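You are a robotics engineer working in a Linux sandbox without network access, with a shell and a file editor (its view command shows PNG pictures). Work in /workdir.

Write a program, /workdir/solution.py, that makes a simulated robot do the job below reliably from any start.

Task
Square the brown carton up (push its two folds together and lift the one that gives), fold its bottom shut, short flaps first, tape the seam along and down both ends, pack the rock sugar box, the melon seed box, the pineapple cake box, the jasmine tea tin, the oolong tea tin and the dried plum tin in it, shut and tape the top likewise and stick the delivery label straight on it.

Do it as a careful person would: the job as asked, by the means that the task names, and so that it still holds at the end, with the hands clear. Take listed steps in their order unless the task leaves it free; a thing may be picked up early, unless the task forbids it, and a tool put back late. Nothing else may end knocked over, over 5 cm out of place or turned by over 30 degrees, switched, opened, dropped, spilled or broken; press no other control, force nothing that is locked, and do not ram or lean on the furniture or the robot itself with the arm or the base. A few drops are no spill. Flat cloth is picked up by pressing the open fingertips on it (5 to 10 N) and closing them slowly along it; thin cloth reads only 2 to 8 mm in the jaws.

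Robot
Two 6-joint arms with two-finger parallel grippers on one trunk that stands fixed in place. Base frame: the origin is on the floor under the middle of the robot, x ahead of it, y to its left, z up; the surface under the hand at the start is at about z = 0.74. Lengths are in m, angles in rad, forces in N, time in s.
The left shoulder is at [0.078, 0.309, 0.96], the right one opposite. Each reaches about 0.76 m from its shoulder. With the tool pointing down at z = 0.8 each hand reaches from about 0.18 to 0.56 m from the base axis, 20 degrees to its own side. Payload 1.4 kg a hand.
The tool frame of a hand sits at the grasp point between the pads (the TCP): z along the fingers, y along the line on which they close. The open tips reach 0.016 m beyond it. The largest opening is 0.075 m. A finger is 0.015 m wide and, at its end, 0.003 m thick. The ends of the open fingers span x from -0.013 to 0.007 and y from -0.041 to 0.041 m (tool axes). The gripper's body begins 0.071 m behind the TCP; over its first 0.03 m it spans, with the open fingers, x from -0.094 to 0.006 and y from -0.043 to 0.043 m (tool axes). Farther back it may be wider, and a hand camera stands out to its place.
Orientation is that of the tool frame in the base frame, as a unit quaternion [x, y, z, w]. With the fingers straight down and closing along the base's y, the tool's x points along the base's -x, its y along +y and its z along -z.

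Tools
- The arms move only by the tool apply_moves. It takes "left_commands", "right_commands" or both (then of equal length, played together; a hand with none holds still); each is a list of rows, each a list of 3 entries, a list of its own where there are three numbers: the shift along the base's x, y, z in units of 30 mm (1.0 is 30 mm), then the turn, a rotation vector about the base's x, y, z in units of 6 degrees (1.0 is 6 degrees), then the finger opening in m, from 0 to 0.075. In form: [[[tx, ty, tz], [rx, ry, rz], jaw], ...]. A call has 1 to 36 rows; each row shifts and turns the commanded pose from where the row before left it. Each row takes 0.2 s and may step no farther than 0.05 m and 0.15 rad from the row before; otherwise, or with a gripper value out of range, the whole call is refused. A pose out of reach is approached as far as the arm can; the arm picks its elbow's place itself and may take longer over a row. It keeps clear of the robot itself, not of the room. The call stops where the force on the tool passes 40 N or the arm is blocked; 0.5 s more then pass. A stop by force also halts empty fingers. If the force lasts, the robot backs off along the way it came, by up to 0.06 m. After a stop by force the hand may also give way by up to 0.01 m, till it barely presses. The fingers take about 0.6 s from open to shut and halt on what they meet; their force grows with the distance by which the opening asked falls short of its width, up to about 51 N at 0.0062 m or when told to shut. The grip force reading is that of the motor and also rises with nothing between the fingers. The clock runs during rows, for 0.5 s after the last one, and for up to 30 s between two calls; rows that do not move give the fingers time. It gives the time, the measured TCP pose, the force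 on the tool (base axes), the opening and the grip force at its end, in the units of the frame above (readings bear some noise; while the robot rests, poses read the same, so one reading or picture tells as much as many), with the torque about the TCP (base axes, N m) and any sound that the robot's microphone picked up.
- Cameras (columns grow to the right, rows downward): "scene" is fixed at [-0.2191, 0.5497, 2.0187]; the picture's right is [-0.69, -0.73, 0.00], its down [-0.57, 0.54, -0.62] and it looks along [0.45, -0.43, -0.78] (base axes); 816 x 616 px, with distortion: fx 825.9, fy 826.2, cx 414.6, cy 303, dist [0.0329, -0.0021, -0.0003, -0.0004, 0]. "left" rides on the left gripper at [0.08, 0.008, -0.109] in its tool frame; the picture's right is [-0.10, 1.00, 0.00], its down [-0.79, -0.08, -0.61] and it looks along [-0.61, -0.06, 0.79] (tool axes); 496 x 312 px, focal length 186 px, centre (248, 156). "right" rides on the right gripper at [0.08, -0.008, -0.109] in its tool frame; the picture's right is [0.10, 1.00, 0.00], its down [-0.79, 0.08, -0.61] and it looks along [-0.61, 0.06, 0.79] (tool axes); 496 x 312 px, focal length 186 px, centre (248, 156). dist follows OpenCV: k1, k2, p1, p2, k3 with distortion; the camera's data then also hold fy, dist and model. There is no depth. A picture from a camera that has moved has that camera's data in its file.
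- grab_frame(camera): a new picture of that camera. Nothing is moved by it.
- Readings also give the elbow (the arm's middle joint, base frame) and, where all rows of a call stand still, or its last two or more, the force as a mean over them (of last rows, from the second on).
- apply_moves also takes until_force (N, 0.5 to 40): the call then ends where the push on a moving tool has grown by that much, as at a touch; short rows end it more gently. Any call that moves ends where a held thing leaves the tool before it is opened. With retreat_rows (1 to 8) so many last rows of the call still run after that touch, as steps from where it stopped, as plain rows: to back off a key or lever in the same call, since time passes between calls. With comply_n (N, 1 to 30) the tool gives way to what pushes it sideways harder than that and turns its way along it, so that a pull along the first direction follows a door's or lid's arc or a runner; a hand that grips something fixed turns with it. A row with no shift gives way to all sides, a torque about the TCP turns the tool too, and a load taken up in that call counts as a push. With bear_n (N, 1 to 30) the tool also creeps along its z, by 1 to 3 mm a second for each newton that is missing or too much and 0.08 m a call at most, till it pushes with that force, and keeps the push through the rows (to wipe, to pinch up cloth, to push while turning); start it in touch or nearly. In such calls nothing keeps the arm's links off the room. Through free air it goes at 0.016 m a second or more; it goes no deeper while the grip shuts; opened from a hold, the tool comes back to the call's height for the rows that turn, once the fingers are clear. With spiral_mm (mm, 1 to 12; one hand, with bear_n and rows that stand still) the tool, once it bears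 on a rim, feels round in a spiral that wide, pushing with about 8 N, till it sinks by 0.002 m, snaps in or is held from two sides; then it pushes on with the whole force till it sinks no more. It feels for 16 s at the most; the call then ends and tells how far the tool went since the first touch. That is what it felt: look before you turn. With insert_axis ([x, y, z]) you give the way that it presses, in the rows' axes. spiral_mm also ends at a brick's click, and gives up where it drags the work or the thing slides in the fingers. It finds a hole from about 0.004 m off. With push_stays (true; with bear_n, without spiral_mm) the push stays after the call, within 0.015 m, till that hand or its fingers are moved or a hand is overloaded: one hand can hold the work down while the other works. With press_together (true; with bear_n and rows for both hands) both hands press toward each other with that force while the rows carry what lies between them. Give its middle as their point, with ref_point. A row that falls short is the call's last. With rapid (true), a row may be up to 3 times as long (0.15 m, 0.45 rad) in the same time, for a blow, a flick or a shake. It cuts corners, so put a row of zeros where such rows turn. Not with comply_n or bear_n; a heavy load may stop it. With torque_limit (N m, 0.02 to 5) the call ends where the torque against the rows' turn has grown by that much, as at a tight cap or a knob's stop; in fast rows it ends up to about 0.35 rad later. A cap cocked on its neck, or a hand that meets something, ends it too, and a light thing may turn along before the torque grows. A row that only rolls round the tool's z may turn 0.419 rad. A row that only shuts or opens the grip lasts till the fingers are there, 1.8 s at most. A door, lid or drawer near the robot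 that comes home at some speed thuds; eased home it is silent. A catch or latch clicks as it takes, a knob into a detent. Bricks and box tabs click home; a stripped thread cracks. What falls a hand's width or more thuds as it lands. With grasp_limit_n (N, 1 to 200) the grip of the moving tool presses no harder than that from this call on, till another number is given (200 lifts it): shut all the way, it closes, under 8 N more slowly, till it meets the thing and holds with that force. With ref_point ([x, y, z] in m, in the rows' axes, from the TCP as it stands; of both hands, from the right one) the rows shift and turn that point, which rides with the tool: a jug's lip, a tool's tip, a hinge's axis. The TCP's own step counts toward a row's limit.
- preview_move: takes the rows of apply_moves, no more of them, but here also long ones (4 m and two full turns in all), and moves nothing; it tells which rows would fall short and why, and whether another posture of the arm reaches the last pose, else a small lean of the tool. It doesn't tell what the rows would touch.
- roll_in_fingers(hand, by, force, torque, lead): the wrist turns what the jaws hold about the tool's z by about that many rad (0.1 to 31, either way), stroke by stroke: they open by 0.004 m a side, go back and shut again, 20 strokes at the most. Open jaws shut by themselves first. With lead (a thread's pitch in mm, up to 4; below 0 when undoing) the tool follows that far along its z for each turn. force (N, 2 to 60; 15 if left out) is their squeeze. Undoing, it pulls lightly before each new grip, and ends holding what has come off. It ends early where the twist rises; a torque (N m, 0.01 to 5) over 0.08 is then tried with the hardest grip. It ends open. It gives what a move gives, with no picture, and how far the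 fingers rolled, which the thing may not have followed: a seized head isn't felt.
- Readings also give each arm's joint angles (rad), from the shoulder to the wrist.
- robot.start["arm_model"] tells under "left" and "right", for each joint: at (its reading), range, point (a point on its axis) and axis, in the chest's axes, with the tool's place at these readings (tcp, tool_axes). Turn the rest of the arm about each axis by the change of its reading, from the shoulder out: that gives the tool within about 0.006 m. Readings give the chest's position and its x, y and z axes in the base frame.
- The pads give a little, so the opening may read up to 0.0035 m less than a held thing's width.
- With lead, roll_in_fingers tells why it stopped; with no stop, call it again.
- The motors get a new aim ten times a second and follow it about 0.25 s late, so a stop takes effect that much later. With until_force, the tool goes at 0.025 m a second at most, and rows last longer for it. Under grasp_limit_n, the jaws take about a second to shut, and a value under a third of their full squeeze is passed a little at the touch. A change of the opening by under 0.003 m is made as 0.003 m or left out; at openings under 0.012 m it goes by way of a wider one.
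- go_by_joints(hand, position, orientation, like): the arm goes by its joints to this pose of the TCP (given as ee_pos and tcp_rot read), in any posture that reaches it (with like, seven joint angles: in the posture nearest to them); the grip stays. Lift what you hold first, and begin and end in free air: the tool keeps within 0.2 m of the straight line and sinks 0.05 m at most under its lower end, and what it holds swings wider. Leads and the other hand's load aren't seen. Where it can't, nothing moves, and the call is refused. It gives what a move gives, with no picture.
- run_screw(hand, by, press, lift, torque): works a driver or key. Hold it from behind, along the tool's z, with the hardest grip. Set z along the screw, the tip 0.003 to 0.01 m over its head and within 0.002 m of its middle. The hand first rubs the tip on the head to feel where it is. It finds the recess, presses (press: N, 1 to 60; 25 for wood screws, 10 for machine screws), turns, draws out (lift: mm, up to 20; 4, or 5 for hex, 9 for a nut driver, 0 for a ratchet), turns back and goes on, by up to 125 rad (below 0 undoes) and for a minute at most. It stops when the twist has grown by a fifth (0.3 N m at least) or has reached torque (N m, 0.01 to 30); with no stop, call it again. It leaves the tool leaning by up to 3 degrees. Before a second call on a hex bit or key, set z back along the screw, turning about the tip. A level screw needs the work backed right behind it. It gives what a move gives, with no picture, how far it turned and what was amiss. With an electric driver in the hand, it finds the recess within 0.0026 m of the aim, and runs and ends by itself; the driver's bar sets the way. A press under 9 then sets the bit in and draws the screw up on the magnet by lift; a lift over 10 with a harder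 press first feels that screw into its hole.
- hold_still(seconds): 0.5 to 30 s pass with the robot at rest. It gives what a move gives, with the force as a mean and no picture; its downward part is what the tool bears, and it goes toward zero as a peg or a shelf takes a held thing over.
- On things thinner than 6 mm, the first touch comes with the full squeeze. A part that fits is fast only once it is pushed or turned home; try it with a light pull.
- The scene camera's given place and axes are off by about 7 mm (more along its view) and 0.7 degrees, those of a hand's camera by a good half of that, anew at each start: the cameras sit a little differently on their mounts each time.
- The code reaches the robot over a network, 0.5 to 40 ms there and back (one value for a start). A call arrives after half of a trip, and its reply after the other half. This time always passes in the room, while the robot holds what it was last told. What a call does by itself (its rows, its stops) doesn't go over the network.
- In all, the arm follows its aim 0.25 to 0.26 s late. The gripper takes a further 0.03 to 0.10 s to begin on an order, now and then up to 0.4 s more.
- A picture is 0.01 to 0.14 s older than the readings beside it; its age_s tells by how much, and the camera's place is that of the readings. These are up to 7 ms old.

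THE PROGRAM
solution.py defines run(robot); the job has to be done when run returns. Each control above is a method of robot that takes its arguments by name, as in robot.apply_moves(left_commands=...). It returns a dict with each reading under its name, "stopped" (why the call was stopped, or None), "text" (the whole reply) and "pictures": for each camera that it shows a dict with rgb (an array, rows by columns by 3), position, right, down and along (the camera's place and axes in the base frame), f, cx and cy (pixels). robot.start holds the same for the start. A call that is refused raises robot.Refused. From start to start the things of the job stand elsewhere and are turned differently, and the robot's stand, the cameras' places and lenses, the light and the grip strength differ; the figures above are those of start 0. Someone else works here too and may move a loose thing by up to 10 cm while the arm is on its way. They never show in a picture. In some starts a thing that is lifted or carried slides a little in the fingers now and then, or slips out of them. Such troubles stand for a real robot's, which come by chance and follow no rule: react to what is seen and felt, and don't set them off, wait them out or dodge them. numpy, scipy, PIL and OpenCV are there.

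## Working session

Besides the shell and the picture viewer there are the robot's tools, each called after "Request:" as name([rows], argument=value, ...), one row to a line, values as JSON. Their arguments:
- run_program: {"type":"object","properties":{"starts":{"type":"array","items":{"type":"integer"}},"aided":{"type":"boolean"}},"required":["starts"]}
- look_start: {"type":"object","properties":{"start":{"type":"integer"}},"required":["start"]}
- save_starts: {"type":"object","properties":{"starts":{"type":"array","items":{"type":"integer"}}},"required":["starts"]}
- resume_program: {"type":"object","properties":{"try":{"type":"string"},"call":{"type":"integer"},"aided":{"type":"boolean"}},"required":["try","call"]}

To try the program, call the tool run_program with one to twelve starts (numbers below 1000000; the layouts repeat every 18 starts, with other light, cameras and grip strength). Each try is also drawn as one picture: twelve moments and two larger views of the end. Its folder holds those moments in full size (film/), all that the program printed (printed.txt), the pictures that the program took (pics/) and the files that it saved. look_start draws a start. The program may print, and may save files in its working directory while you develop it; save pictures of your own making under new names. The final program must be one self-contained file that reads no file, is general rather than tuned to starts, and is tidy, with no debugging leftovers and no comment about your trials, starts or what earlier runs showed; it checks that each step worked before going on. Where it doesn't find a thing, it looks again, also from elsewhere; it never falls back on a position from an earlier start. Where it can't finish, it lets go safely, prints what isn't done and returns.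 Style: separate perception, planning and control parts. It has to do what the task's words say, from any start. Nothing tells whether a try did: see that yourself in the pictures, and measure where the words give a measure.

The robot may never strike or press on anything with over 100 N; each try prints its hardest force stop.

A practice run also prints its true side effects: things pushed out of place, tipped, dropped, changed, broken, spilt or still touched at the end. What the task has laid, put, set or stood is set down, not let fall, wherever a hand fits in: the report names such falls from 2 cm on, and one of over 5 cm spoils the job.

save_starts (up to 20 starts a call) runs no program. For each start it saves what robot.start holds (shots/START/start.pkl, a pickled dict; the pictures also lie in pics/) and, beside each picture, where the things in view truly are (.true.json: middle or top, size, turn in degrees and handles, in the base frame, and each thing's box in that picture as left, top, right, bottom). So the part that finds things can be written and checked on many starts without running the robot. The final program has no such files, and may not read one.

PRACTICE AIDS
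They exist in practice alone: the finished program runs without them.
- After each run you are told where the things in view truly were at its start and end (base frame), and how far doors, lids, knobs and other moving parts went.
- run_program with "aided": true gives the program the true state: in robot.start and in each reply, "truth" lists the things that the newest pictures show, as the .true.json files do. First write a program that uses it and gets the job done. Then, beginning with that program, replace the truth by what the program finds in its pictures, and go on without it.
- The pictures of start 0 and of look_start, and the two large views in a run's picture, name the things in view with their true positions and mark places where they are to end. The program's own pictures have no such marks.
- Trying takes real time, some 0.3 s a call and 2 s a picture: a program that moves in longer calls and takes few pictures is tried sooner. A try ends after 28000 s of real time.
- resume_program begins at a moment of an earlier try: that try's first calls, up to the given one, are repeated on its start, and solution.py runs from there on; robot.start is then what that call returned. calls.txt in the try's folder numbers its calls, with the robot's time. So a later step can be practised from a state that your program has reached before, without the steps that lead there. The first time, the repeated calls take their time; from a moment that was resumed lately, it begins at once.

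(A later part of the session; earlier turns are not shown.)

```bash
cd /workdir && cat src/j_pack.py src/k_job.py src/f5_goods.py
```

```text
# ======================================================================================
# The job: packing
# ======================================================================================

GOOD_GRIP = 12      # newtons


class Packing(Setting):
    def place_for_packing(self):
        def work(carton):
            return [(entering(carton, slot, FLOOR + 0.04 * (slot.below is not None)), carton) for slot in SLOTS]

        self.make_room(work, vec(0.41, -0.19, TABLE), -12, 24, 0.3)

    def free_spots(self, good):
        spots = np.array([[x, y, TABLE] for x in np.arange(0.26, 0.58, 0.02) for y in np.arange(-0.15, 0.25, 0.02)])
        room = np.min([block.distance(spots + 0.02 * Z) for block in blocks_of(self.others(good.name)) + self.fixtures]
                      + [self.table.room_at(spots)], axis=0)
        return sorted(spots[room > 0.06], key=lambda spot: norm(spot - vec(0.38, 0, TABLE)))

    def next_carry(self):
        """The next good's way into its slot or, if none has one, to a spot from where it has."""
        slot = SLOTS[len(self.packed)]
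        level = FLOOR if slot.below is None else FLOOR + self.packed[slot.below].size[2]
        planner = PackingPlanner(self.space, self.carton, slot, level)
        goods = [self.things[good.name] for good in GOODS if good.name in self.things]
        for kinds in slot.kinds:
            fitting = [good for good in goods if good.is_round in kinds]
            carry = max(map(planner.direct, fitting), key=lambda pair: pair[1], default=[None])[0] or next(
                filter(None, (planner.by_way_of(good, self.free_spots(good)) for good in fitting)), None)
            if carry:
                return carry
        raise Trouble('no way to pack the ' + ' or the '.join(good.name for good in goods))

    def take(self, carry):
        arms, hand, good = self.arms, carry.hand, carry.good
        above, grasp = carry.taking
        width = (width_across(good, grasp) - 0.006, width_across(good, grasp) + 0.004)
        self.perform([move(hand, grasp.shifted(0.02 * Z), exact=True), move(hand, grasp, speed=0.05, exact=True, slack=0.008)])
        if not width[0] < arms.grip(hand, 0, GOOD_GRIP) < width[1]:
            raise Trouble(f'the {good.name} is not between the fingers')
        arms.load[hand] = held(good, grasp)
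        self.perform([move(hand, replace(grasp, jaw=0).shifted(0.012 * Z), replace(above, jaw=0), rows=3, width=width)])
        return width

    def carry(self, carry):
        """Take a good and set it down; if its way is blocked, put it back."""
        arms, hand, name = self.arms, carry.hand, carry.good.name
        width = self.take(carry)
        del self.things[name]
        try:
            self.perform([reach(hand, carry.setting[0]),
                          *(move(hand, w, exact=True, width=width, slack=0.012) for w in carry.setting[:-1]),
                          move(hand, carry.setting[-1], speed=0.04, width=width, slack=0.018)])
        except Trouble:
            self.things[name] = carry.good
            if width[0] < arms.width(hand) < width[1]:
                self.draw_back(hand)
                self.travel(hand, replace(carry.taking[0], jaw=0), name)
                arms.go(hand, *(replace(w, jaw=0) for w in carry.taking), speed=0.05)
            raise
        arms.load[hand] = None
        if carry.packs:
            self.packed.append(carry.result)
        else:
            self.things[name] = carry.result
        arms.grip(hand, carry.leaving[0].jaw)
        arms.go(hand, *carry.leaving[1:], speed=0.06)
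        if carry.packs and not self.is_there(carry.result):
            self.things[name] = self.packed.pop()
            raise Trouble(f'the {name} is not to be seen in the carton')

    def pack_one(self):
        """Make one carry. A good that is not where it was planned for is planned for anew."""
        for _ in range(4):
            self.park()
            self.refresh()
            carry = self.next_carry()
            self.travel(carry.hand, carry.taking[0])
            seen = self.find(carry.good.name, carry.hand, from_here=True)
            seen = replace(seen, yaw=carry.good.yaw + (0 if seen.is_round else wrap(seen.yaw - carry.good.yaw, 180)))
            if norm(seen.place - carry.good.place) < 0.012 and abs(seen.yaw - carry.good.yaw) < 12 and norm(
                    self.arms.pose(carry.hand)[0] - carry.taking[0].p) < 0.05:
                return self.carry(replace(carry, good=seen, taking=[riding(w, carry.good, seen) for w in carry.taking]))
        raise Trouble('the goods do not stay where they are seen')

    def pack(self):
        self.attempt(self.place_for_packing)
        for _ in range(4 * len(GOODS)):
            if len(self.packed) < len(GOODS):
                self.attempt(self.pack_one)
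        if len(self.packed) < len(GOODS):
            raise Trouble('the goods are not all packed')
        for hand in SIDE:
            self.arms.grip(hand, OPEN, 200)
        self.attempt(self.inspect)


# ======================================================================================
# The job: the label, and the whole
# ======================================================================================

class Job(Packing):
    def label_planner(self):
        """A planner that keeps the carton off the label, but lets the fingers come near it."""
        planner, feeder = self.planner(), self.things['feeder']
        planner.blocks = blocks_of([*self.others('carton', 'feeder'), replace(feeder, loaded=False)]) + self.fixtures
        return planner

    def place_for_label(self):
        """Put the carton where the label can be laid on it; returns the hand and its roll that take the label there."""
        feeder = self.things['feeder']
        for hand, roll in ((RIGHT, -90), (RIGHT, 90), (LEFT, -90), (LEFT, 90)):
            def work(carton):
                return [(taking_label(feeder, hand, roll), carton), (laying_label(carton, feeder, hand, roll), carton)]

            if self.planner('feeder', 'carton').choose(taking_label(feeder, hand, roll), feeder, 0.15)[0]:
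                with contextlib.suppress(NoRoom):
                    self.make_room(work, vec(0.39, -0.1 - 0.12 * SIDE[hand], TABLE), -90 + 28 * SIDE[hand], 28, 0.3,
                                   self.label_planner())
                    return hand, roll
        raise Trouble('no way to bring the label to the carton')

    def lay_label(self):
        self.find('feeder', RIGHT)
        self.park()
        hand, roll = self.place_for_label()
        feeder = self.find('feeder', hand)
        self.park()
        self.manoeuvre(taking_label(feeder, hand, roll), 'take the label', 'feeder')
        self.things['feeder'] = replace(feeder, loaded=False)
        legs, _ = self.planner().choose(laying_label(self.carton, feeder, hand, roll), self.carton, -0.5)
        if legs is None:
            raise Trouble('no way to lay the label')
        self.perform(legs[:1])
        if (colour_share(self.eyes.look(SCENE), feeder.label().top_spots(), 'white', self.others()) or 0) > 0.7:
            raise Trouble('the label is still on the feeder')
        self.perform(legs[1:])

    def see_label(self):
        views = []
        for view in self.views_of(self.carton.tape_spots()[0][0]):
            views.append(view)
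            label = find_label(self.carton, views)
            if label is not None:
                return label
        raise Trouble('the label is not to be seen on the carton')

    def stick_label(self):
        feeder = self.things['feeder']
        if feeder.loaded or self.is_there(feeder.label()):
            self.things['feeder'] = replace(feeder, loaded=True)
            self.lay_label()
        self.manoeuvre(smoothing(self.see_label()), 'rub the label down')
        carton = self.inspect()
        label = self.see_label()
        over = np.abs((label.solids()[0].block().corners() - carton.place) @ carton.axes()).max(axis=0)
        if abs(wrap(label.yaw - carton.yaw, 180)) > 8 or over[0] > HALF_LENGTH + 0.005 or over[1] > HALF_WIDTH + 0.005:
            print('The label does not lie quite straight on the top.')

    def let_go(self):
        """Draw both hands back and park them, as far as that can be done."""
        for hand in SIDE:
            with contextlib.suppress(Trouble):
                self.back_off(hand)
        for hand in SIDE:
            with contextlib.suppress(Trouble):
                self.park(hand)


def run(robot):
    job = Job(robot)
    steps = [('find the things', job.survey),
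             ('square the carton up', job.square_up),
             ('stand it bottom up', job.stand_up),
             ('fold the short bottom flaps', job.fold_short_flaps),
             ('shut and tape the bottom', job.tape),
             ('turn the carton over', job.turn_over),
             ('pack the goods', job.pack),
             ('fold the short top flaps', job.fold_short_flaps),
             ('shut and tape the top', job.tape),
             ('put the tape gun back', job.put_gun_home),
             ('stick the label on', job.stick_label)]
    for done, (_, step) in enumerate(steps):
        try:
            job.attempt(step)
        except Trouble as trouble:
            print(f'Stopped: {trouble}. Not done: ' + ', '.join(what for what, _ in steps[done:]) + '.')
            break
    job.let_go()
# ======================================================================================
# Planning: the goods
# ======================================================================================

FLOOR = TABLE + 2 * BOARD + 0.001           # of the taped carton
GOOD_WEIGHT = 0.6
PADS = vec(-0.003, 0, 0.006)                # where the fingers hold a good, in the tool frame


@dataclass
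class Slot:
    """A place in the carton, the pitch at which a hand fits there, and the earlier slot that it stands on.

    The kinds tell, best first, whether tins (True) or boxes (False) are to go there.
    """
    along: float
    side: int
    pitch: float
    kinds: tuple
    below: int = None


# The left end stays empty, so that its flap can be bent in far enough to stay down.
SLOTS = [*(Slot(0.072, side, 42, ({True},)) for side in (1, -1)),
         *(Slot(0.01, side, 83, ({False}, {True})) for side in (1, -1)),
         *(Slot(0.072, side, 42, ({True, False},), below) for below, side in enumerate((1, -1)))]


@dataclass
class Carry:
    """How one hand takes a good, sets it down and leaves it, and how the good then stands."""
    hand: str
    good: Good
    taking: list
    setting: list
    leaving: list
    result: Good
    packs: bool = False


def width_across(good, grasp):
    return good.size[int(abs(grasp.R[:, 1] @ heading(good.yaw)) < 0.7)]


def grasps(good, pitches, spins=(90, 270)):
    """Ways to take a good by its upper half, each a waypoint above it and one at it.

    At a low pitch the hand's camera comes near the table, and the fingers don't get as deep.
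    """
    for spin, pitch in itertools.product(range(0, 360, 15) if good.is_round else spins, pitches):
        R = aim(good.yaw + spin, pitch)
        depth = min(0.011, good.size[2] + (R @ (CAMERA - PADS))[2] - 0.014)
        grasp = Waypoint(good.place + (good.size[2] - depth) * Z - R @ PADS, R)
        grasp.jaw = min(OPEN, width_across(good, grasp) + 0.02 + 0.01 * bool(spin % 90 and not good.is_round))
        if depth > 0.004:
            yield [grasp.shifted(0.06 * Z), grasp]


def held(good, grasp):
    """A good as the load of the hand that has taken it."""
    solid = good.solids()[0].moved(grasp.R.T, -grasp.R.T @ grasp.p)
    corners = solid.middle + solid.shape.corners[::1 + 2 * good.is_round] @ solid.axes.T
    return Load(GOOD_WEIGHT, solid.middle, np.vstack([np.column_stack([corners, 0 * corners[:, 0]]), [*solid.middle, 0.02]]))


def lowered(load, R, point, level):
    """The waypoint with the pads over a point and the load's lowest corner at a level."""
    return Waypoint(at_height(point - R @ PADS, level - (load.balls[:-1, :3] @ R[2]).min()), R)


def into_carton(hand, good, taking, carton, slot, level, flip):
    """The hand is almost as wide as the carton: it goes in along the middle, then leans to one side."""
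    load, jaw = held(good, taking[-1]), width_across(good, taking[-1]) + 0.006
    R = aim(carton.yaw + flip, slot.pitch)
    leaning = R @ turn(X, -15 * slot.side * cos(flip))
    down = [lowered(load, R, carton.point(slot.along), carton.top()[2] + FLAP + 0.025),
            lowered(load, R, carton.point(slot.along), level + 0.055),
            lowered(load, leaning, carton.point(slot.along, 0.028 * slot.side), level + 0.046),
            lowered(load, leaning, carton.point(slot.along, 0.032 * slot.side), level)]
    out = [down[3], down[3].shifted(0.03 * Z - 0.008 * slot.side * carton.across), down[1], down[0]]
    result = replace(good, place=at_height(carton.point(slot.along, 0.038 * slot.side), level), yaw=carton.yaw + 90)
    return Carry(hand, good, taking, down, [replace(w, jaw=jaw) for w in out], result, True)


def entering(carton, slot, level):
    """Ways for a hand to get in and out of a slot, with a tin as a sample."""
    sample = replace(GOODS[3], place=carton.place)
    for hand, flip in itertools.product((RIGHT, LEFT), (0, 180) if slot.pitch > 80 else (0,)):
        carry = into_carton(hand, sample, next(grasps(sample, [slot.pitch])), carton, slot, level, flip)
        yield [reach(hand, waypoint) for waypoint in carry.leaving]


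def onto_table(hand, good, taking, result):
    down = [replace(riding(w, good, result), jaw=0) for w in taking]
    return Carry(hand, good, taking, down, [replace(w, jaw=taking[0].jaw) for w in down[::-1]], result)


class PackingPlanner:
    """Finds the next move toward filling a slot. space(hand, *without) tells what is in a hand's way."""

    def __init__(self, space, carton, slot, level):
        self.space, self.carton, self.slot, self.level = space, carton, slot, level
        self.entries = []
        for legs in entering(carton, slot, level):
            hand, way = next(iter(legs[0].chains)), [w for leg in legs for (w,) in leg.chains.values()]
            if merit(space(hand, *NAMES[3:]), way, True) > 0:
                self.entries.append((hand, 180 * int(way[-1].R[:, 1] @ carton.across < 0)))

    def direct(self, good):
        """The best way to put a good straight into the slot, and its score; None if there is none."""
        top, best = 0.1, None
        for hand, flip in self.entries:
            space = self.space(hand, good.name)
            for tilt in (0, 7, -7, -13):
                for taking in grasps(good, [self.slot.pitch + tilt]) if top < 0.5 - abs(tilt) / 80 else ():
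                    score = min(0.5, merit(space, taking[::-1], True)) - abs(tilt) / 80
                    if score > top:
                        top, best = score, into_carton(hand, good, taking, self.carton, self.slot, self.level, flip)
        return best, top

    def by_way_of(self, good, spots):
        """A way to set a good down on one of the spots, from where it can go straight into the slot."""
        spaces = {hand: self.space(hand, good.name) for hand in SIDE}
        if good.is_round:
            good = replace(good, yaw=azimuth(min((good.place - arm_base(hand) for hand in SIDE), key=norm)))
        spins = [side + skew for skew in (0, 14, -14) for side in (90, 270, 0, 180)]
        takings = [(min(0.4, merit(spaces[hand], taking[::-1], True)) - taking[1].jaw, hand, taking) for hand in SIDE
                   for taking in grasps(good, (85, 100, 70, 58, 48, 42, 37, 33, 30, 27), spins)]
        takings = sorted((option for option in takings if option[0] > -0.03), key=lambda option: -option[0])[:30]
        for spot, yaw in itertools.product(spots if takings else (), range(0, 360, 30)):
            result = replace(good, place=spot, yaw=yaw)
            if any(merit(spaces[hand], taking[::-1], True) > 0.4 for hand, _ in self.entries
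                   for taking in grasps(result, [self.slot.pitch])):
                for rating, hand, taking in takings:
                    carry = onto_table(hand, good, taking, result)
                    if rating > takings[0][0] - 0.15 and merit(spaces[hand], carry.leaving, True) > rating:
                        return carry
        return None
```

```bash
cd /workdir && cat src/d_vision.py src/b_arm.py
```

```text
# ======================================================================================
# Perception: pictures
# ======================================================================================

# Colours as (log red / green, log green / blue), from pale to deep, once the table has its own colour.
COLOURS = {'table': [(0.07, 0.19)], 'white': [(0.0, 0.02)], 'brown': [(0.23, 0.35), (0.38, 0.62), (0.44, 0.85)],
           'blue': [(-0.16, -0.21), (-0.7, -0.57)], 'yellow': [(0.14, 0.65), (0.26, 1.7)],
           'orange': [(0.44, 0.4), (0.64, 0.72), (0.76, 1.4)], 'green': [(-0.2, 0.22), (-0.62, 0.5)],
           'red': [(0.58, 0.1), (1.15, 0.14)], 'purple': [(0.17, -0.28), (0.45, -0.72)]}
EDGE_BIAS = 0.5     # pixels by which the brighter side of an edge seems to spread


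def chroma(rgb):
    logs = np.log(np.maximum(rgb, 0) + 0.015)
    return np.stack([logs[..., 0] - logs[..., 1], logs[..., 1] - logs[..., 2]], axis=-1)


@functools.cache
def colour_chart(colour):
    """For chromas from -2 to 2 in steps of 0.01: how surely each is the named colour."""
    grid = np.stack(np.mgrid[-200:201, -200:201], axis=-1) / 100
    distance = {}
    for name, line in COLOURS.items():
        shades = [shade for a, b in zip(line, line[1:]) for shade in np.linspace(a, b, 12)] or line
        distance[name] = np.min([np.linalg.norm(grid - shade, axis=-1) for shade in shades], axis=0)
    mine = distance.pop(colour)
    return np.clip(0.5 + (np.min(list(distance.values()), axis=0) - mine) / 0.12, 0, 1)


def likeness(rgb, colour):
    """How surely (0 to 1) each pixel has the named colour; the table has a brightness of about 0.5."""
    c, light = chroma(rgb), rgb.max(axis=-1)
    if colour == 'dark':
        return np.clip((0.36 - light) / 0.1, 0, 1) * np.clip(3.5 - 10 * np.linalg.norm(c + vec(0.03, 0.1), axis=-1), 0, 1)
    index = np.clip(100 * c + 200.5, 0, 400).astype(int)
    darkest = {'white': 0.6, 'table': 0.2}.get(colour, 0.06)
    return colour_chart(colour)[index[..., 0], index[..., 1]] * np.clip(0.5 + 4 * (light / darkest - 1), 0, 1)


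@dataclass
class View:
    """A colour-balanced picture with its camera; hidden marks the pixels that the robot may cover."""
    rgb: np.ndarray
    position: np.ndarray
    axes: np.ndarray
    focal: np.ndarray
    centre: np.ndarray
    lens: np.ndarray
    hidden: np.ndarray = None

    @classmethod
    def of(cls, picture):
        return cls(picture['rgb'].astype(np.float32) / 255, vec(*picture['position']),
                   np.column_stack([picture['right'], picture['down'], picture['along']]),
                   vec(picture['f'], picture.get('fy', picture['f'])), vec(picture['cx'], picture['cy']) - 0.5,
                   vec(*picture.get('dist', [0] * 5)), np.zeros(picture['rgb'].shape[:2], np.uint8))

    def depth(self, points):
        return (points - self.position) @ self.axes[:, 2]

    def project(self, points):
        local = (np.atleast_2d(points) - self.position) @ self.axes
        x, y = (local[:, :2] / np.maximum(local[:, 2:], 1e-3)).T
        if self.lens.any():
            k1, k2, p1, p2, k3 = self.lens
            r = np.minimum(x * x + y * y, 1.0)
            gain = 1 + r * (k1 + r * (k2 + r * k3))
            x, y = x * gain + 2 * p1 * x * y + p2 * (r + 2 * x * x), y * gain + p1 * (r + 2 * y * y) + 2 * p2 * x * y
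        return np.column_stack([x, y]) * self.focal + self.centre

    def rays(self, pixels):
        flat = (np.atleast_2d(pixels) - self.centre) / self.focal
        if self.lens.any():
            flat = cv2.undistortPoints(flat[:, None], np.eye(3), self.lens)[:, 0]
        rays = np.column_stack([flat, np.ones(len(flat))]) @ self.axes.T
        return rays / np.linalg.norm(rays, axis=1, keepdims=True)

    def on_level(self, pixels, z):
        rays = self.rays(pixels)
        return self.position + rays * (z - self.position[2]) / np.minimum(rays[:, 2:], -1e-3)

    def is_open(self, pixels):
        """Whether pixels lie in the picture and clear of the robot."""
        height, width = self.hidden.shape
        column, row = np.moveaxis(np.rint(np.clip(pixels, -1, 9999)).astype(int), -1, 0)
        inside = (column > 0) & (column < width - 1) & (row > 0) & (row < height - 1)
        return inside & (self.hidden[row * inside, column * inside] == 0)

    def shows(self, points):
        return (self.depth(points) > 0.03) & self.is_open(self.project(points))

    def sample(self, pixels):
        """Colours at an array (rows, columns, 2) of pixel places."""
        return cv2.remap(self.rgb, pixels.astype(np.float32), None, cv2.INTER_LINEAR, borderMode=cv2.BORDER_REPLICATE)

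    def hide(self, corners, border):
        """Mark as hidden what a convex body with these corners covers."""
        ahead = list(zip(corners, self.depth(corners) - 0.01))
        points = [p for p, d in ahead if d > 0]
        points += [p + (q - p) * d / (d - e) for p, d in ahead for q, e in ahead if d > 0 >= e]
        if points:
            hull = cv2.convexHull(self.project(np.array(points)).astype(np.int32))
            cv2.fillConvexPoly(self.hidden, hull, 1)
            cv2.polylines(self.hidden, [hull], True, 1, 2 * border)

    def hide_own_hand(self, p, R, jaw):
        for side in (1, -1):
            self.hide(p + (FINGER_CORNERS + jaw / 2 * Y) * vec(1, side, 1) @ R.T, 6)
        palm = Block(vec(-0.044, 0, -0.078), vec(0.051, max(0.045, jaw / 2 + 0.025), 0.02), np.eye(3))
        self.hide(p + palm.corners() @ R.T, 6)

    def hide_balls(self, balls):
        for ball, pixel, depth in zip(balls, self.project(balls[:, :3]), self.depth(balls[:, :3])):
            distance = norm(ball[:3] - self.position)
            if depth > max(ball[3], cos(65) * distance):
                radius = self.focal[0] * (ball[3] + 0.012) * distance / depth ** 2
                cv2.circle(self.hidden, np.rint(pixel).astype(int).tolist(), int(radius), 1, -1)


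def table_gains(view):
    """Factors for red, green and blue that give the table its standard colour, or None if too little shows."""
    spots = np.array([[x, y, TABLE] for x in np.arange(0.3, 0.72, 0.008) for y in np.arange(-0.6, 0.15, 0.008)])
    spots = spots[view.shows(spots)]
    if len(spots) < 400:
        return None
    rgb = view.sample(view.project(spots[::1 + len(spots) // 900])[None])[0]
    shades = np.column_stack([chroma(rgb), 0.2 * np.log(rgb[:, 1] + 0.015)])
    # the table is the commonest shade, counted together with the carton, which is redder by a known amount
    alike, board = (np.linalg.norm(shades[:, None] + offset - shades, axis=-1) < 0.07 for offset in (0, (0.16, 0.15, -0.03)))
    score = alike.mean(axis=1) + np.minimum(board.mean(axis=1), 4 * alike.mean(axis=1))
    score -= 0.5 * np.linalg.norm(shades[:, :2] - COLOURS['table'][0], axis=1)
    table = alike[score.argmax()]
    for _ in range(4):
        table = np.linalg.norm(shades - shades[table].mean(axis=0), axis=1) < 0.07
    if table.mean() < 0.15:
        return None
    red, blue = COLOURS['table'][0] - shades[table, :2].mean(axis=0)
    return (0.47 / np.median(rgb[table, 1]) * np.exp(vec(red, 0, -blue))).astype(np.float32)


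# ======================================================================================
# Perception: fitting outlines
# ======================================================================================

class Outline:
    """Points on the outlines of some solids as a view shows them, with the picture's edges near each."""

    def __init__(self, view, solids, reach):
        owner, local, tangent = self._points(view, solids)
        self.owner, self.local = owner, local
        points = self.points(solids)
        rays = points - view.position
        distance = np.linalg.norm(rays, axis=1)
        keep = view.shows(points) & (points[:, 2] > TABLE - 0.004)
        for i, solid in enumerate(solids):
            keep &= (owner == i) | (solid.reach_of_rays(view.position, rays / distance[:, None]) > distance - 0.004)
        self.owner, self.local, points, tangent = owner[keep], local[keep], points[keep], tangent[keep]
        self.pixels = view.project(points)
        self.offsets, self.weights, self.normals = np.zeros((0, 4)), np.zeros((0, 4)), np.zeros((0, 2))
        if len(points):
            along = view.project(points + 1e-4 * tangent) - self.pixels
            self.normals = np.column_stack([along[:, 1], -along[:, 0]]) / np.linalg.norm(along, axis=1, keepdims=True)
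            middles = np.array([solid.middle for solid in solids])[self.owner]
            inward = view.project(points + 1e-3 * (middles - points)) - self.pixels
            self.normals *= -np.sign((inward * self.normals).sum(axis=1, keepdims=True))
            self._find_edges(view, solids, reach)

    @staticmethod
    def _points(view, solids):
        owner, local, tangent = [0], [NONE + 99], [X]
        for i, solid in enumerate(solids):
            shape, eye = solid.shape, (view.position - solid.middle) @ solid.axes
            facing = shape.normals @ eye > shape.offsets
            rim = shape.edges[facing[shape.edges[:, 2]] != facing[shape.edges[:, 3]]] if solid.colour else []
            for a, b, _, _ in rim:
                a, b = shape.corners[a], shape.corners[b]
                count = int(view.focal[0] * norm(np.cross(a - eye, b - eye)) / norm((a + b) / 2 - eye) ** 2 / 5 + 0.7)
                count = min(count, 40) if norm(b - a) > 1.2 * BOARD else 0
                owner += [i] * count
                local += [a + (b - a) * (k + 0.5) / count for k in range(count)]
                tangent += [solid.axes @ (b - a) / norm(b - a)] * count
        return np.array(owner), np.array(local), np.array(tangent)

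    def points(self, solids):
        axes = np.array([solid.axes for solid in solids])[self.owner]
        return np.array([solid.middle for solid in solids])[self.owner] + np.einsum('nij,nj->ni', axes, self.local)

    def _behind(self, view, solids):
        """For each point: whether its own colour lies beyond it, and whether that is the same flat face."""
        rays = view.rays(self.pixels + 3 * self.normals)
        reaches = np.array([solid.reach_of_rays(view.position, rays) for solid in solids])
        beyond, hit = reaches.argmin(axis=0), np.isfinite(reaches.min(axis=0))
        colours = np.array([str(solid.colour) for solid in solids])
        faces, middles = np.array([s.axes[:, 2] for s in solids]), np.array([s.middle for s in solids])
        alike = hit & (colours[beyond] == colours[self.owner])
        level = (np.abs((faces[beyond] * faces[self.owner]).sum(axis=1)) > 0.95) & (
            np.abs(((middles[beyond] - middles[self.owner]) * faces[self.owner]).sum(axis=1)) < 0.008)
        return colours[self.owner], alike, alike & level

    def _find_edges(self, view, solids, reach):
        """Keep, for each point, the four likeliest edges along its normal."""
        colours, inner, flush = self._behind(view, solids)
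        steps = np.arange(-reach - 4, reach + 5)
        line = self.pixels[:, None] + steps[:, None] * self.normals[:, None]
        side = self.normals[:, None, ::-1] * vec(1.3, -1.3)
        rgb = sum(view.sample(line + k * side) for k in (-1, 0, 1)) / 3
        own = np.zeros(rgb.shape[:2])
        for colour in set(colours):
            own[colours == colour] = likeness(rgb[colours == colour], colour)
        step = np.linalg.norm(rgb[:, 2:] - rgb[:, :-2], axis=-1) / ((rgb[:, 2:] + rgb[:, :-2]).mean(axis=-1) / 2 + 0.1)
        before, at, after = step[:, 2:-4], step[:, 3:-3], step[:, 4:-2]
        inside, outside = (own[:, :-8] + own[:, 1:-7] + own[:, 2:-6]) / 3, (own[:, 7:-1] + own[:, 8:]) / 2
        clear = view.is_open(line)
        weight = (np.clip(at / 0.12 - 0.25, 0, 1) * ((at >= before) & (at > after)) * clear[:, 2:-6] * clear[:, 6:-2]
                  * np.clip(1.5 * inside, 0, 1) * np.where(inner[:, None], 0.6 * outside, 1 - 0.9 * outside))
        offset = steps[4:-4] + 0.5 * (before - after) / np.minimum(before - 2 * at + after, -1e-6)
        offset += EDGE_BIAS * np.where(colours == 'white', -1, 1)[:, None]
        best = np.argsort(-weight * (1 - 0.3 * np.abs(steps[4:-4]) / reach), axis=1)[:, :4]
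        self.offsets = np.clip(np.take_along_axis(offset, best, 1), -reach - 1, reach + 1)[~flush]
        self.weights = np.take_along_axis(weight, best, 1)[~flush]
        self.owner, self.local, self.pixels, self.normals, self.inner = (
            a[~flush] for a in (self.owner, self.local, self.pixels, self.normals, inner))

    def share(self):
        """How much of it lies on edges of the picture."""
        return (self.weights * np.exp(-0.5 * (self.offsets / 1.2) ** 2)).max(axis=1).sum() / max(len(self.pixels), 12)

    def shifts(self, view, solids):
        """How far each point has moved along its normal, in pixels, with the view and solids changed."""
        return ((view.project(self.points(solids)) - self.pixels) * self.normals).sum(axis=1)


@dataclass
class Fit:
    values: np.ndarray
    spread: np.ndarray      # how far off each value may still be
    found: float            # how many outline points lie on an edge of the picture
    points: int

    @property
    def share(self):
        return self.found / max(self.points, 12)


def fit_outlines(scene, guess, spread, reaches=(16, 6, 3), tries=300, matched=None, misses=lambda values: ()):
    """The values near guess for which scene(values), a list of (view, solids), best fits its pictures.

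    Outlines that have been matched to their edges already may be given for the first round. Other
    measurements come in as misses(values), each in units of its own scatter.
    """
    guess, spread = np.asarray(guess, float), np.asarray(spread, float)
    size, chance = len(guess), np.random.default_rng(0)
    at, fit = np.zeros(size), Fit(guess, spread, 0, 0)
    for reach in reaches:
        outlines = matched or [Outline(view, solids, reach) for view, solids in scene(guess + at * spread)]
        matched = None
        offsets, weights = (np.vstack([getattr(o, name) for o in outlines]) for name in ('offsets', 'weights'))
        if len(offsets) < 6:
            break
        nudged = guess + (at + 0.01 * np.eye(size, size + 1, 1).T) * spread
        shifts = np.column_stack([np.concatenate([o.shifts(*seen) for o, seen in zip(outlines, scene(v))]) for v in nudged])
        offsets, slopes = offsets - shifts[:, :1], (shifts[:, 1:] - shifts[:, :1]) / 0.01
        missed = np.column_stack([vec(*misses(values)) for values in nudged])
        rates = (missed[:, 1:] - missed[:, :1]) / 0.01

        def support(step, width):
            return weights * np.exp(-0.5 * ((offsets - (step @ slopes.T)[..., None]) / width) ** 2)

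        def worth(step, width):
            return 0.5 * support(step, width).max(axis=-1).sum(axis=-1) - 0.5 * ((at + step) ** 2).sum(axis=-1)

        def climb(step, width):
            while True:
                for _ in range(4):
                    pull = support(step, width)
                    pull /= (pull.sum(axis=1, keepdims=True) + 0.15) * (2 * width ** 2)
                    normal = (slopes.T * pull.sum(axis=1)) @ slopes + rates.T @ rates + np.eye(size)
                    step = np.linalg.solve(normal, slopes.T @ (pull * offsets).sum(axis=1) - rates.T @ missed[:, 0] - at)
                if width <= 1:
                    return step, normal
                width = max(1.0, 0.6 * width)

        starts = [(np.zeros(size), reach / 2), (np.zeros(size), 1.5)]
        if tries and reach > 4:
            steps = chance.normal(0, 1, (tries, size))
            steps /= np.maximum(1, np.sqrt(((steps @ slopes.T) ** 2).mean(axis=1, keepdims=True)) / (0.7 * reach))
            starts += [(step, reach / 5) for step in steps[np.argsort(-worth(steps, reach / 5))[:4]]]
        step, normal = max((climb(*start) for start in starts), key=lambda result: worth(result[0], 1.2))
        at = at + step
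        fit = Fit(guess + at * spread, spread * np.sqrt(np.diag(np.linalg.inv(normal))),
                  float(support(step, 1.2).max(axis=1).sum()), len(offsets))
    return fit


# ======================================================================================
# Models: the arms
# ======================================================================================

LEFT, RIGHT = 'left', 'right'
SIDE = {LEFT: 1, RIGHT: -1}
OTHER = {LEFT: RIGHT, RIGHT: LEFT}
OPEN = 0.075
TIP = vec(-0.003, 0, 0.016)                 # end of the fingers, in the tool frame
GRIPPING_PITCH = 54                         # from here on the fingers press with their rubber ends
CAMERA = vec(0.08, 0, -0.109)
WRIST_TO_TCP = vec(0.044, 0, 0.1664)
UPPER_ARM, FOREARM, WRIST_LINK = 0.264, vec(0.245, 0, 0.06), 0.074
FLANGE = np.array([[0, 0, 1], [0, 1, 0], [-1, 0, 0.0]])
JOINT_MIN = vec(-2.583, -1.536, 0.035, -1.536, 0.17, -2.059)   # joint 5 is kept off its singular ends
JOINT_MAX = vec(3.019, 2.059, 3.054, 1.536, 2.97, 2.059)
STIFFNESS = vec(80, 80, 80, 10, 10, 10)     # N m per radian
HEAD = Block(vec(-0.005, 0, 1.495), vec(0.07, 0.105, 0.05), np.eye(3))
TRUNK = Block(vec(0, 0, 0.86), vec(0.15, 0.4, 0.04), np.eye(3))
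MAST = Block(vec(-0.03, 0, 1.2), vec(0.03, 0.03, 0.3), np.eye(3))


def arm_base(hand):
    return vec(0.06, 0.3 * SIDE[hand], 0.96)


def ideal_chain(hand, q):
    """Joint places, joint axes, the axes of the forearm and the pose of the tool, as the robot reckons them."""
    s = SIDE[hand]
    A1 = from_rotvec(-s * q[0] * Z)
    A2 = A1 @ from_rotvec(q[1] * Y)
    A3 = A2 @ from_rotvec((q[2] - math.pi / 2) * Y)
    A4 = A3 @ from_rotvec(q[3] * Y)
    A5 = A4 @ from_rotvec(s * (q[4] - math.pi / 2) * Z)
    R = A5 @ from_rotvec(-s * q[5] * X) @ FLANGE
    shoulder = arm_base(hand) + 0.02 * A1[:, 0]
    elbow = shoulder + UPPER_ARM * A2[:, 2]
    bend = elbow + A3 @ FOREARM
    wrist = bend + WRIST_LINK * A4[:, 0]
    places = np.array([arm_base(hand), shoulder, elbow, bend, wrist, wrist])
    axes = np.array([-s * Z, A1[:, 1], A1[:, 1], A1[:, 1], s * A4[:, 2], -s * A5[:, 0]])
    return places, axes, A3, wrist + R @ WRIST_TO_TCP, R


def ideal_pose(hand, q):
    return ideal_chain(hand, q)[3:]


def ideal_joints(hand, p, R):
    """Joint angles for a tool pose, and how much farther the arm could stretch."""
    s = SIDE[hand]
    w = p - R @ WRIST_TO_TCP - arm_base(hand)
    swing = math.atan2(w[1], w[0])
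    A = from_rotvec(swing * Z)
    z = A.T @ R[:, 2]
    yaw = math.asin(min(1, max(-1, z[1])))
    pitch = math.atan2(-z[2], z[0])
    if pitch < -math.pi / 2:
        pitch += 2 * math.pi
    out = math.hypot(w[0], w[1]) - 0.02 - WRIST_LINK * math.cos(pitch)
    up = w[2] + WRIST_LINK * math.sin(pitch)
    span, lower = math.hypot(out, up), math.hypot(FOREARM[0], FOREARM[2])
    fold = math.acos(min(1, max(-1, (span ** 2 - UPPER_ARM ** 2 - lower ** 2) / (2 * UPPER_ARM * lower))))
    q2 = math.atan2(out, up) - math.atan2(lower * math.sin(fold), UPPER_ARM + lower * math.cos(fold))
    q3 = fold + math.atan2(FOREARM[2], FOREARM[0])
    B = (A @ from_rotvec(pitch * Y) @ from_rotvec(yaw * Z)).T @ R @ FLANGE.T
    q = vec(-s * swing, q2, q3, pitch - q2 - q3 + math.pi / 2, math.pi / 2 + s * yaw,
            -s * math.atan2(B[2, 1], B[1, 1]))
    return q, UPPER_ARM + lower - span


def joint_room(q):
    return min((q - JOINT_MIN).min(), (JOINT_MAX - q).min())


def sag(q):
    """How far the joints give under the arm's own weight without the motors reading it."""
    wrist = 1.1 * math.sin(q[1] + q[2] + q[3])
    elbow = wrist + 4.9 * math.sin(q[1] + q[2] - 0.24)
    return vec(0, 0.0014 * (elbow + 9 * math.sin(q[1])), 0.0014 * elbow, 0.0096 * wrist, 0, 0)


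FINGER_BALLS = np.array([[-0.003, 0.001, 0.012, 0.004], [-0.007, 0.003, -0.002, 0.007], [-0.003, 0.005, -0.022, 0.009],
                         [-0.025, 0.005, -0.016, 0.009], [-0.005, 0.009, -0.042, 0.011], [-0.03, 0.008, -0.038, 0.012],
                         [-0.055, 0.008, -0.037, 0.011]]
                        + [[x, 0.012, -0.06, 0.013] for x in (-0.005, -0.031, -0.057, -0.083)])
PALM_BALLS = np.array([[x, y, -0.088, 0.02] for x in (-0.076, -0.044, -0.012) for y in (-0.024, 0, 0.024)]
                      + [[-0.044, 0, -0.125, 0.034], [*CAMERA, 0.02], [0.045, 0, -0.125, 0.012],
                         [0.015, 0, -0.135, 0.012]])
TIP_BALLS, BOTH_FINGERS = 6, 2 * len(FINGER_BALLS)
CAMERA_BALL = BOTH_FINGERS + len(PALM_BALLS) - 3
FINGER_CORNERS = np.array([[x, y, 0.016] for x in (-0.013, 0.007) for y in (0, 0.003)]
                          + [[0.007, 0, -0.07], [0.007, 0.025, -0.07], [0.007, 0.025, -0.05], [-0.065, 0, -0.035],
                             [-0.065, 0.02, -0.05]])


def lowest_of_tips(p, R):
    """The height of the lowest corner of the shut fingers' ends."""
    return (p + R @ TIP)[2] - np.abs(R[2, :2]) @ vec(0.01, 0.003)


def hand_balls(jaw):
    """The gripper as balls (x, y, z, radius) in the tool frame, the TIP_BALLS of the fingers' ends first."""
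    finger = FINGER_BALLS + vec(0, jaw / 2, 0, 0)
    return np.vstack([np.stack([finger, finger * vec(1, -1, 1, 1)], axis=1).reshape(-1, 4), PALM_BALLS])


class Arm:
    """An arm as it truly stands, in terms of the joint angles that its motors read.

    Its errors are six joint offsets and the shift of the tool in a middling posture.
    """

    def __init__(self, hand, errors=(0,) * 9):
        self.hand, self.offsets, self.shift = hand, vec(*errors[:6]), NONE
        middling = vec(0.38, 0.15 * SIDE[hand], 0.82)
        self.shift = middling + errors[6:9] - self.pose(ideal_joints(hand, middling, aim(0, 90))[0])[0]

    def chain(self, q):
        places, axes, forearm, p, R = ideal_chain(self.hand, q + self.offsets + sag(q))
        return places + self.shift, axes, forearm, p + self.shift, R

    def pose(self, q):
        return self.chain(q)[3:]

    def joints(self, p, R):
        """Joint angles for a tool pose, and the room left to the nearest limit (below 0: out of reach)."""
        q, stretch = ideal_joints(self.hand, p - self.shift, R)
        q = q - self.offsets - sag(q - self.offsets)
        return q, min(joint_room(q), 10 * stretch)

    def aims(self, waypoint, load=None):
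        """The joint aims that make the soft arm hold a waypoint, and the room left to their limits."""
        q, room = self.joints(waypoint.p, waypoint.R)
        pushes = [(waypoint.force, waypoint.p if waypoint.point is None else waypoint.point)]
        if load is not None:
            pushes.append((load.weight * Z, waypoint.p + waypoint.R @ load.centre))
        elif not waypoint.force.any() and not waypoint.torque.any():
            return q, room
        places, axes = self.chain(q)[:2]
        moments = sum(np.cross(point - places, force) for force, point in pushes) + waypoint.torque
        q = q + (axes * moments).sum(axis=1) / STIFFNESS
        return q, min(room, joint_room(q))

    def lead(self, waypoint):
        """How far the command has to lie beyond a waypoint for its force."""
        return norm(self.pose(self.aims(waypoint)[0])[0] - waypoint.p)

    def balls(self, q, jaw, load=None):
        """The gripper, what it holds and the links, as balls in the base frame."""
        (_, shoulder, elbow, bend, wrist, _), axes, forearm, p, R = self.chain(q)
        tool = hand_balls(jaw) if load is None else np.vstack([hand_balls(jaw), load.balls])
        root = elbow + FOREARM[2] * forearm[:, 2]
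        links = [[*(wrist + out * SIDE[self.hand] * axes[4]), 0.033] for out in (0, 0.045, 0.077)] + [[*bend, 0.045]]
        links += [[*(root + (bend - root) * t), 0.038] for t in (0.8, 0.6, 0.4, 0.2)] + [[*(root + elbow) / 2, 0.06]]
        links += [[*(shoulder + (elbow - shoulder) * t), 0.045] for t in (0.75, 0.5, 0.25)] + [[*shoulder, 0.06]]
        return np.vstack([np.column_stack([p + tool[:, :3] @ R.T, tool[:, 3]]), links])


@dataclass
class Load:
    """What a hand holds: its weight, centre of mass and balls, in the tool frame."""
    weight: float
    centre: np.ndarray
    balls: np.ndarray


@dataclass
class Waypoint:
    """Where the tool is to be, and the force (at a point) and torque that it is to exert there."""
    p: np.ndarray
    R: np.ndarray
    jaw: float = 0.0
    force: np.ndarray = field(default_factory=NONE.copy)
    point: np.ndarray = None
    torque: np.ndarray = field(default_factory=NONE.copy)

    def shifted(self, by, **changes):
        point = None if self.point is None else self.point + by
        return replace(self, p=self.p + by, point=point, **changes)

    def turned(self, Q, pivot, **changes):
        point = None if self.point is None else pivot + Q @ (self.point - pivot)
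        return replace(self, p=pivot + Q @ (self.p - pivot), R=Q @ self.R, point=point, **changes)


def fingertip(point, R, force=NONE, jaw=0.0):
    """Waypoint that has the end of the fingers at a point."""
    return Waypoint(point - R @ TIP, R, jaw, force, point)


def pressing(point, R, push, jaw=0.0):
    """Waypoint that has the lowest corner of the fingers bear down on a point."""
    return fingertip(point + 0.01 * abs(R[2, 0]) * Z, R, -push * Z, jaw)
```

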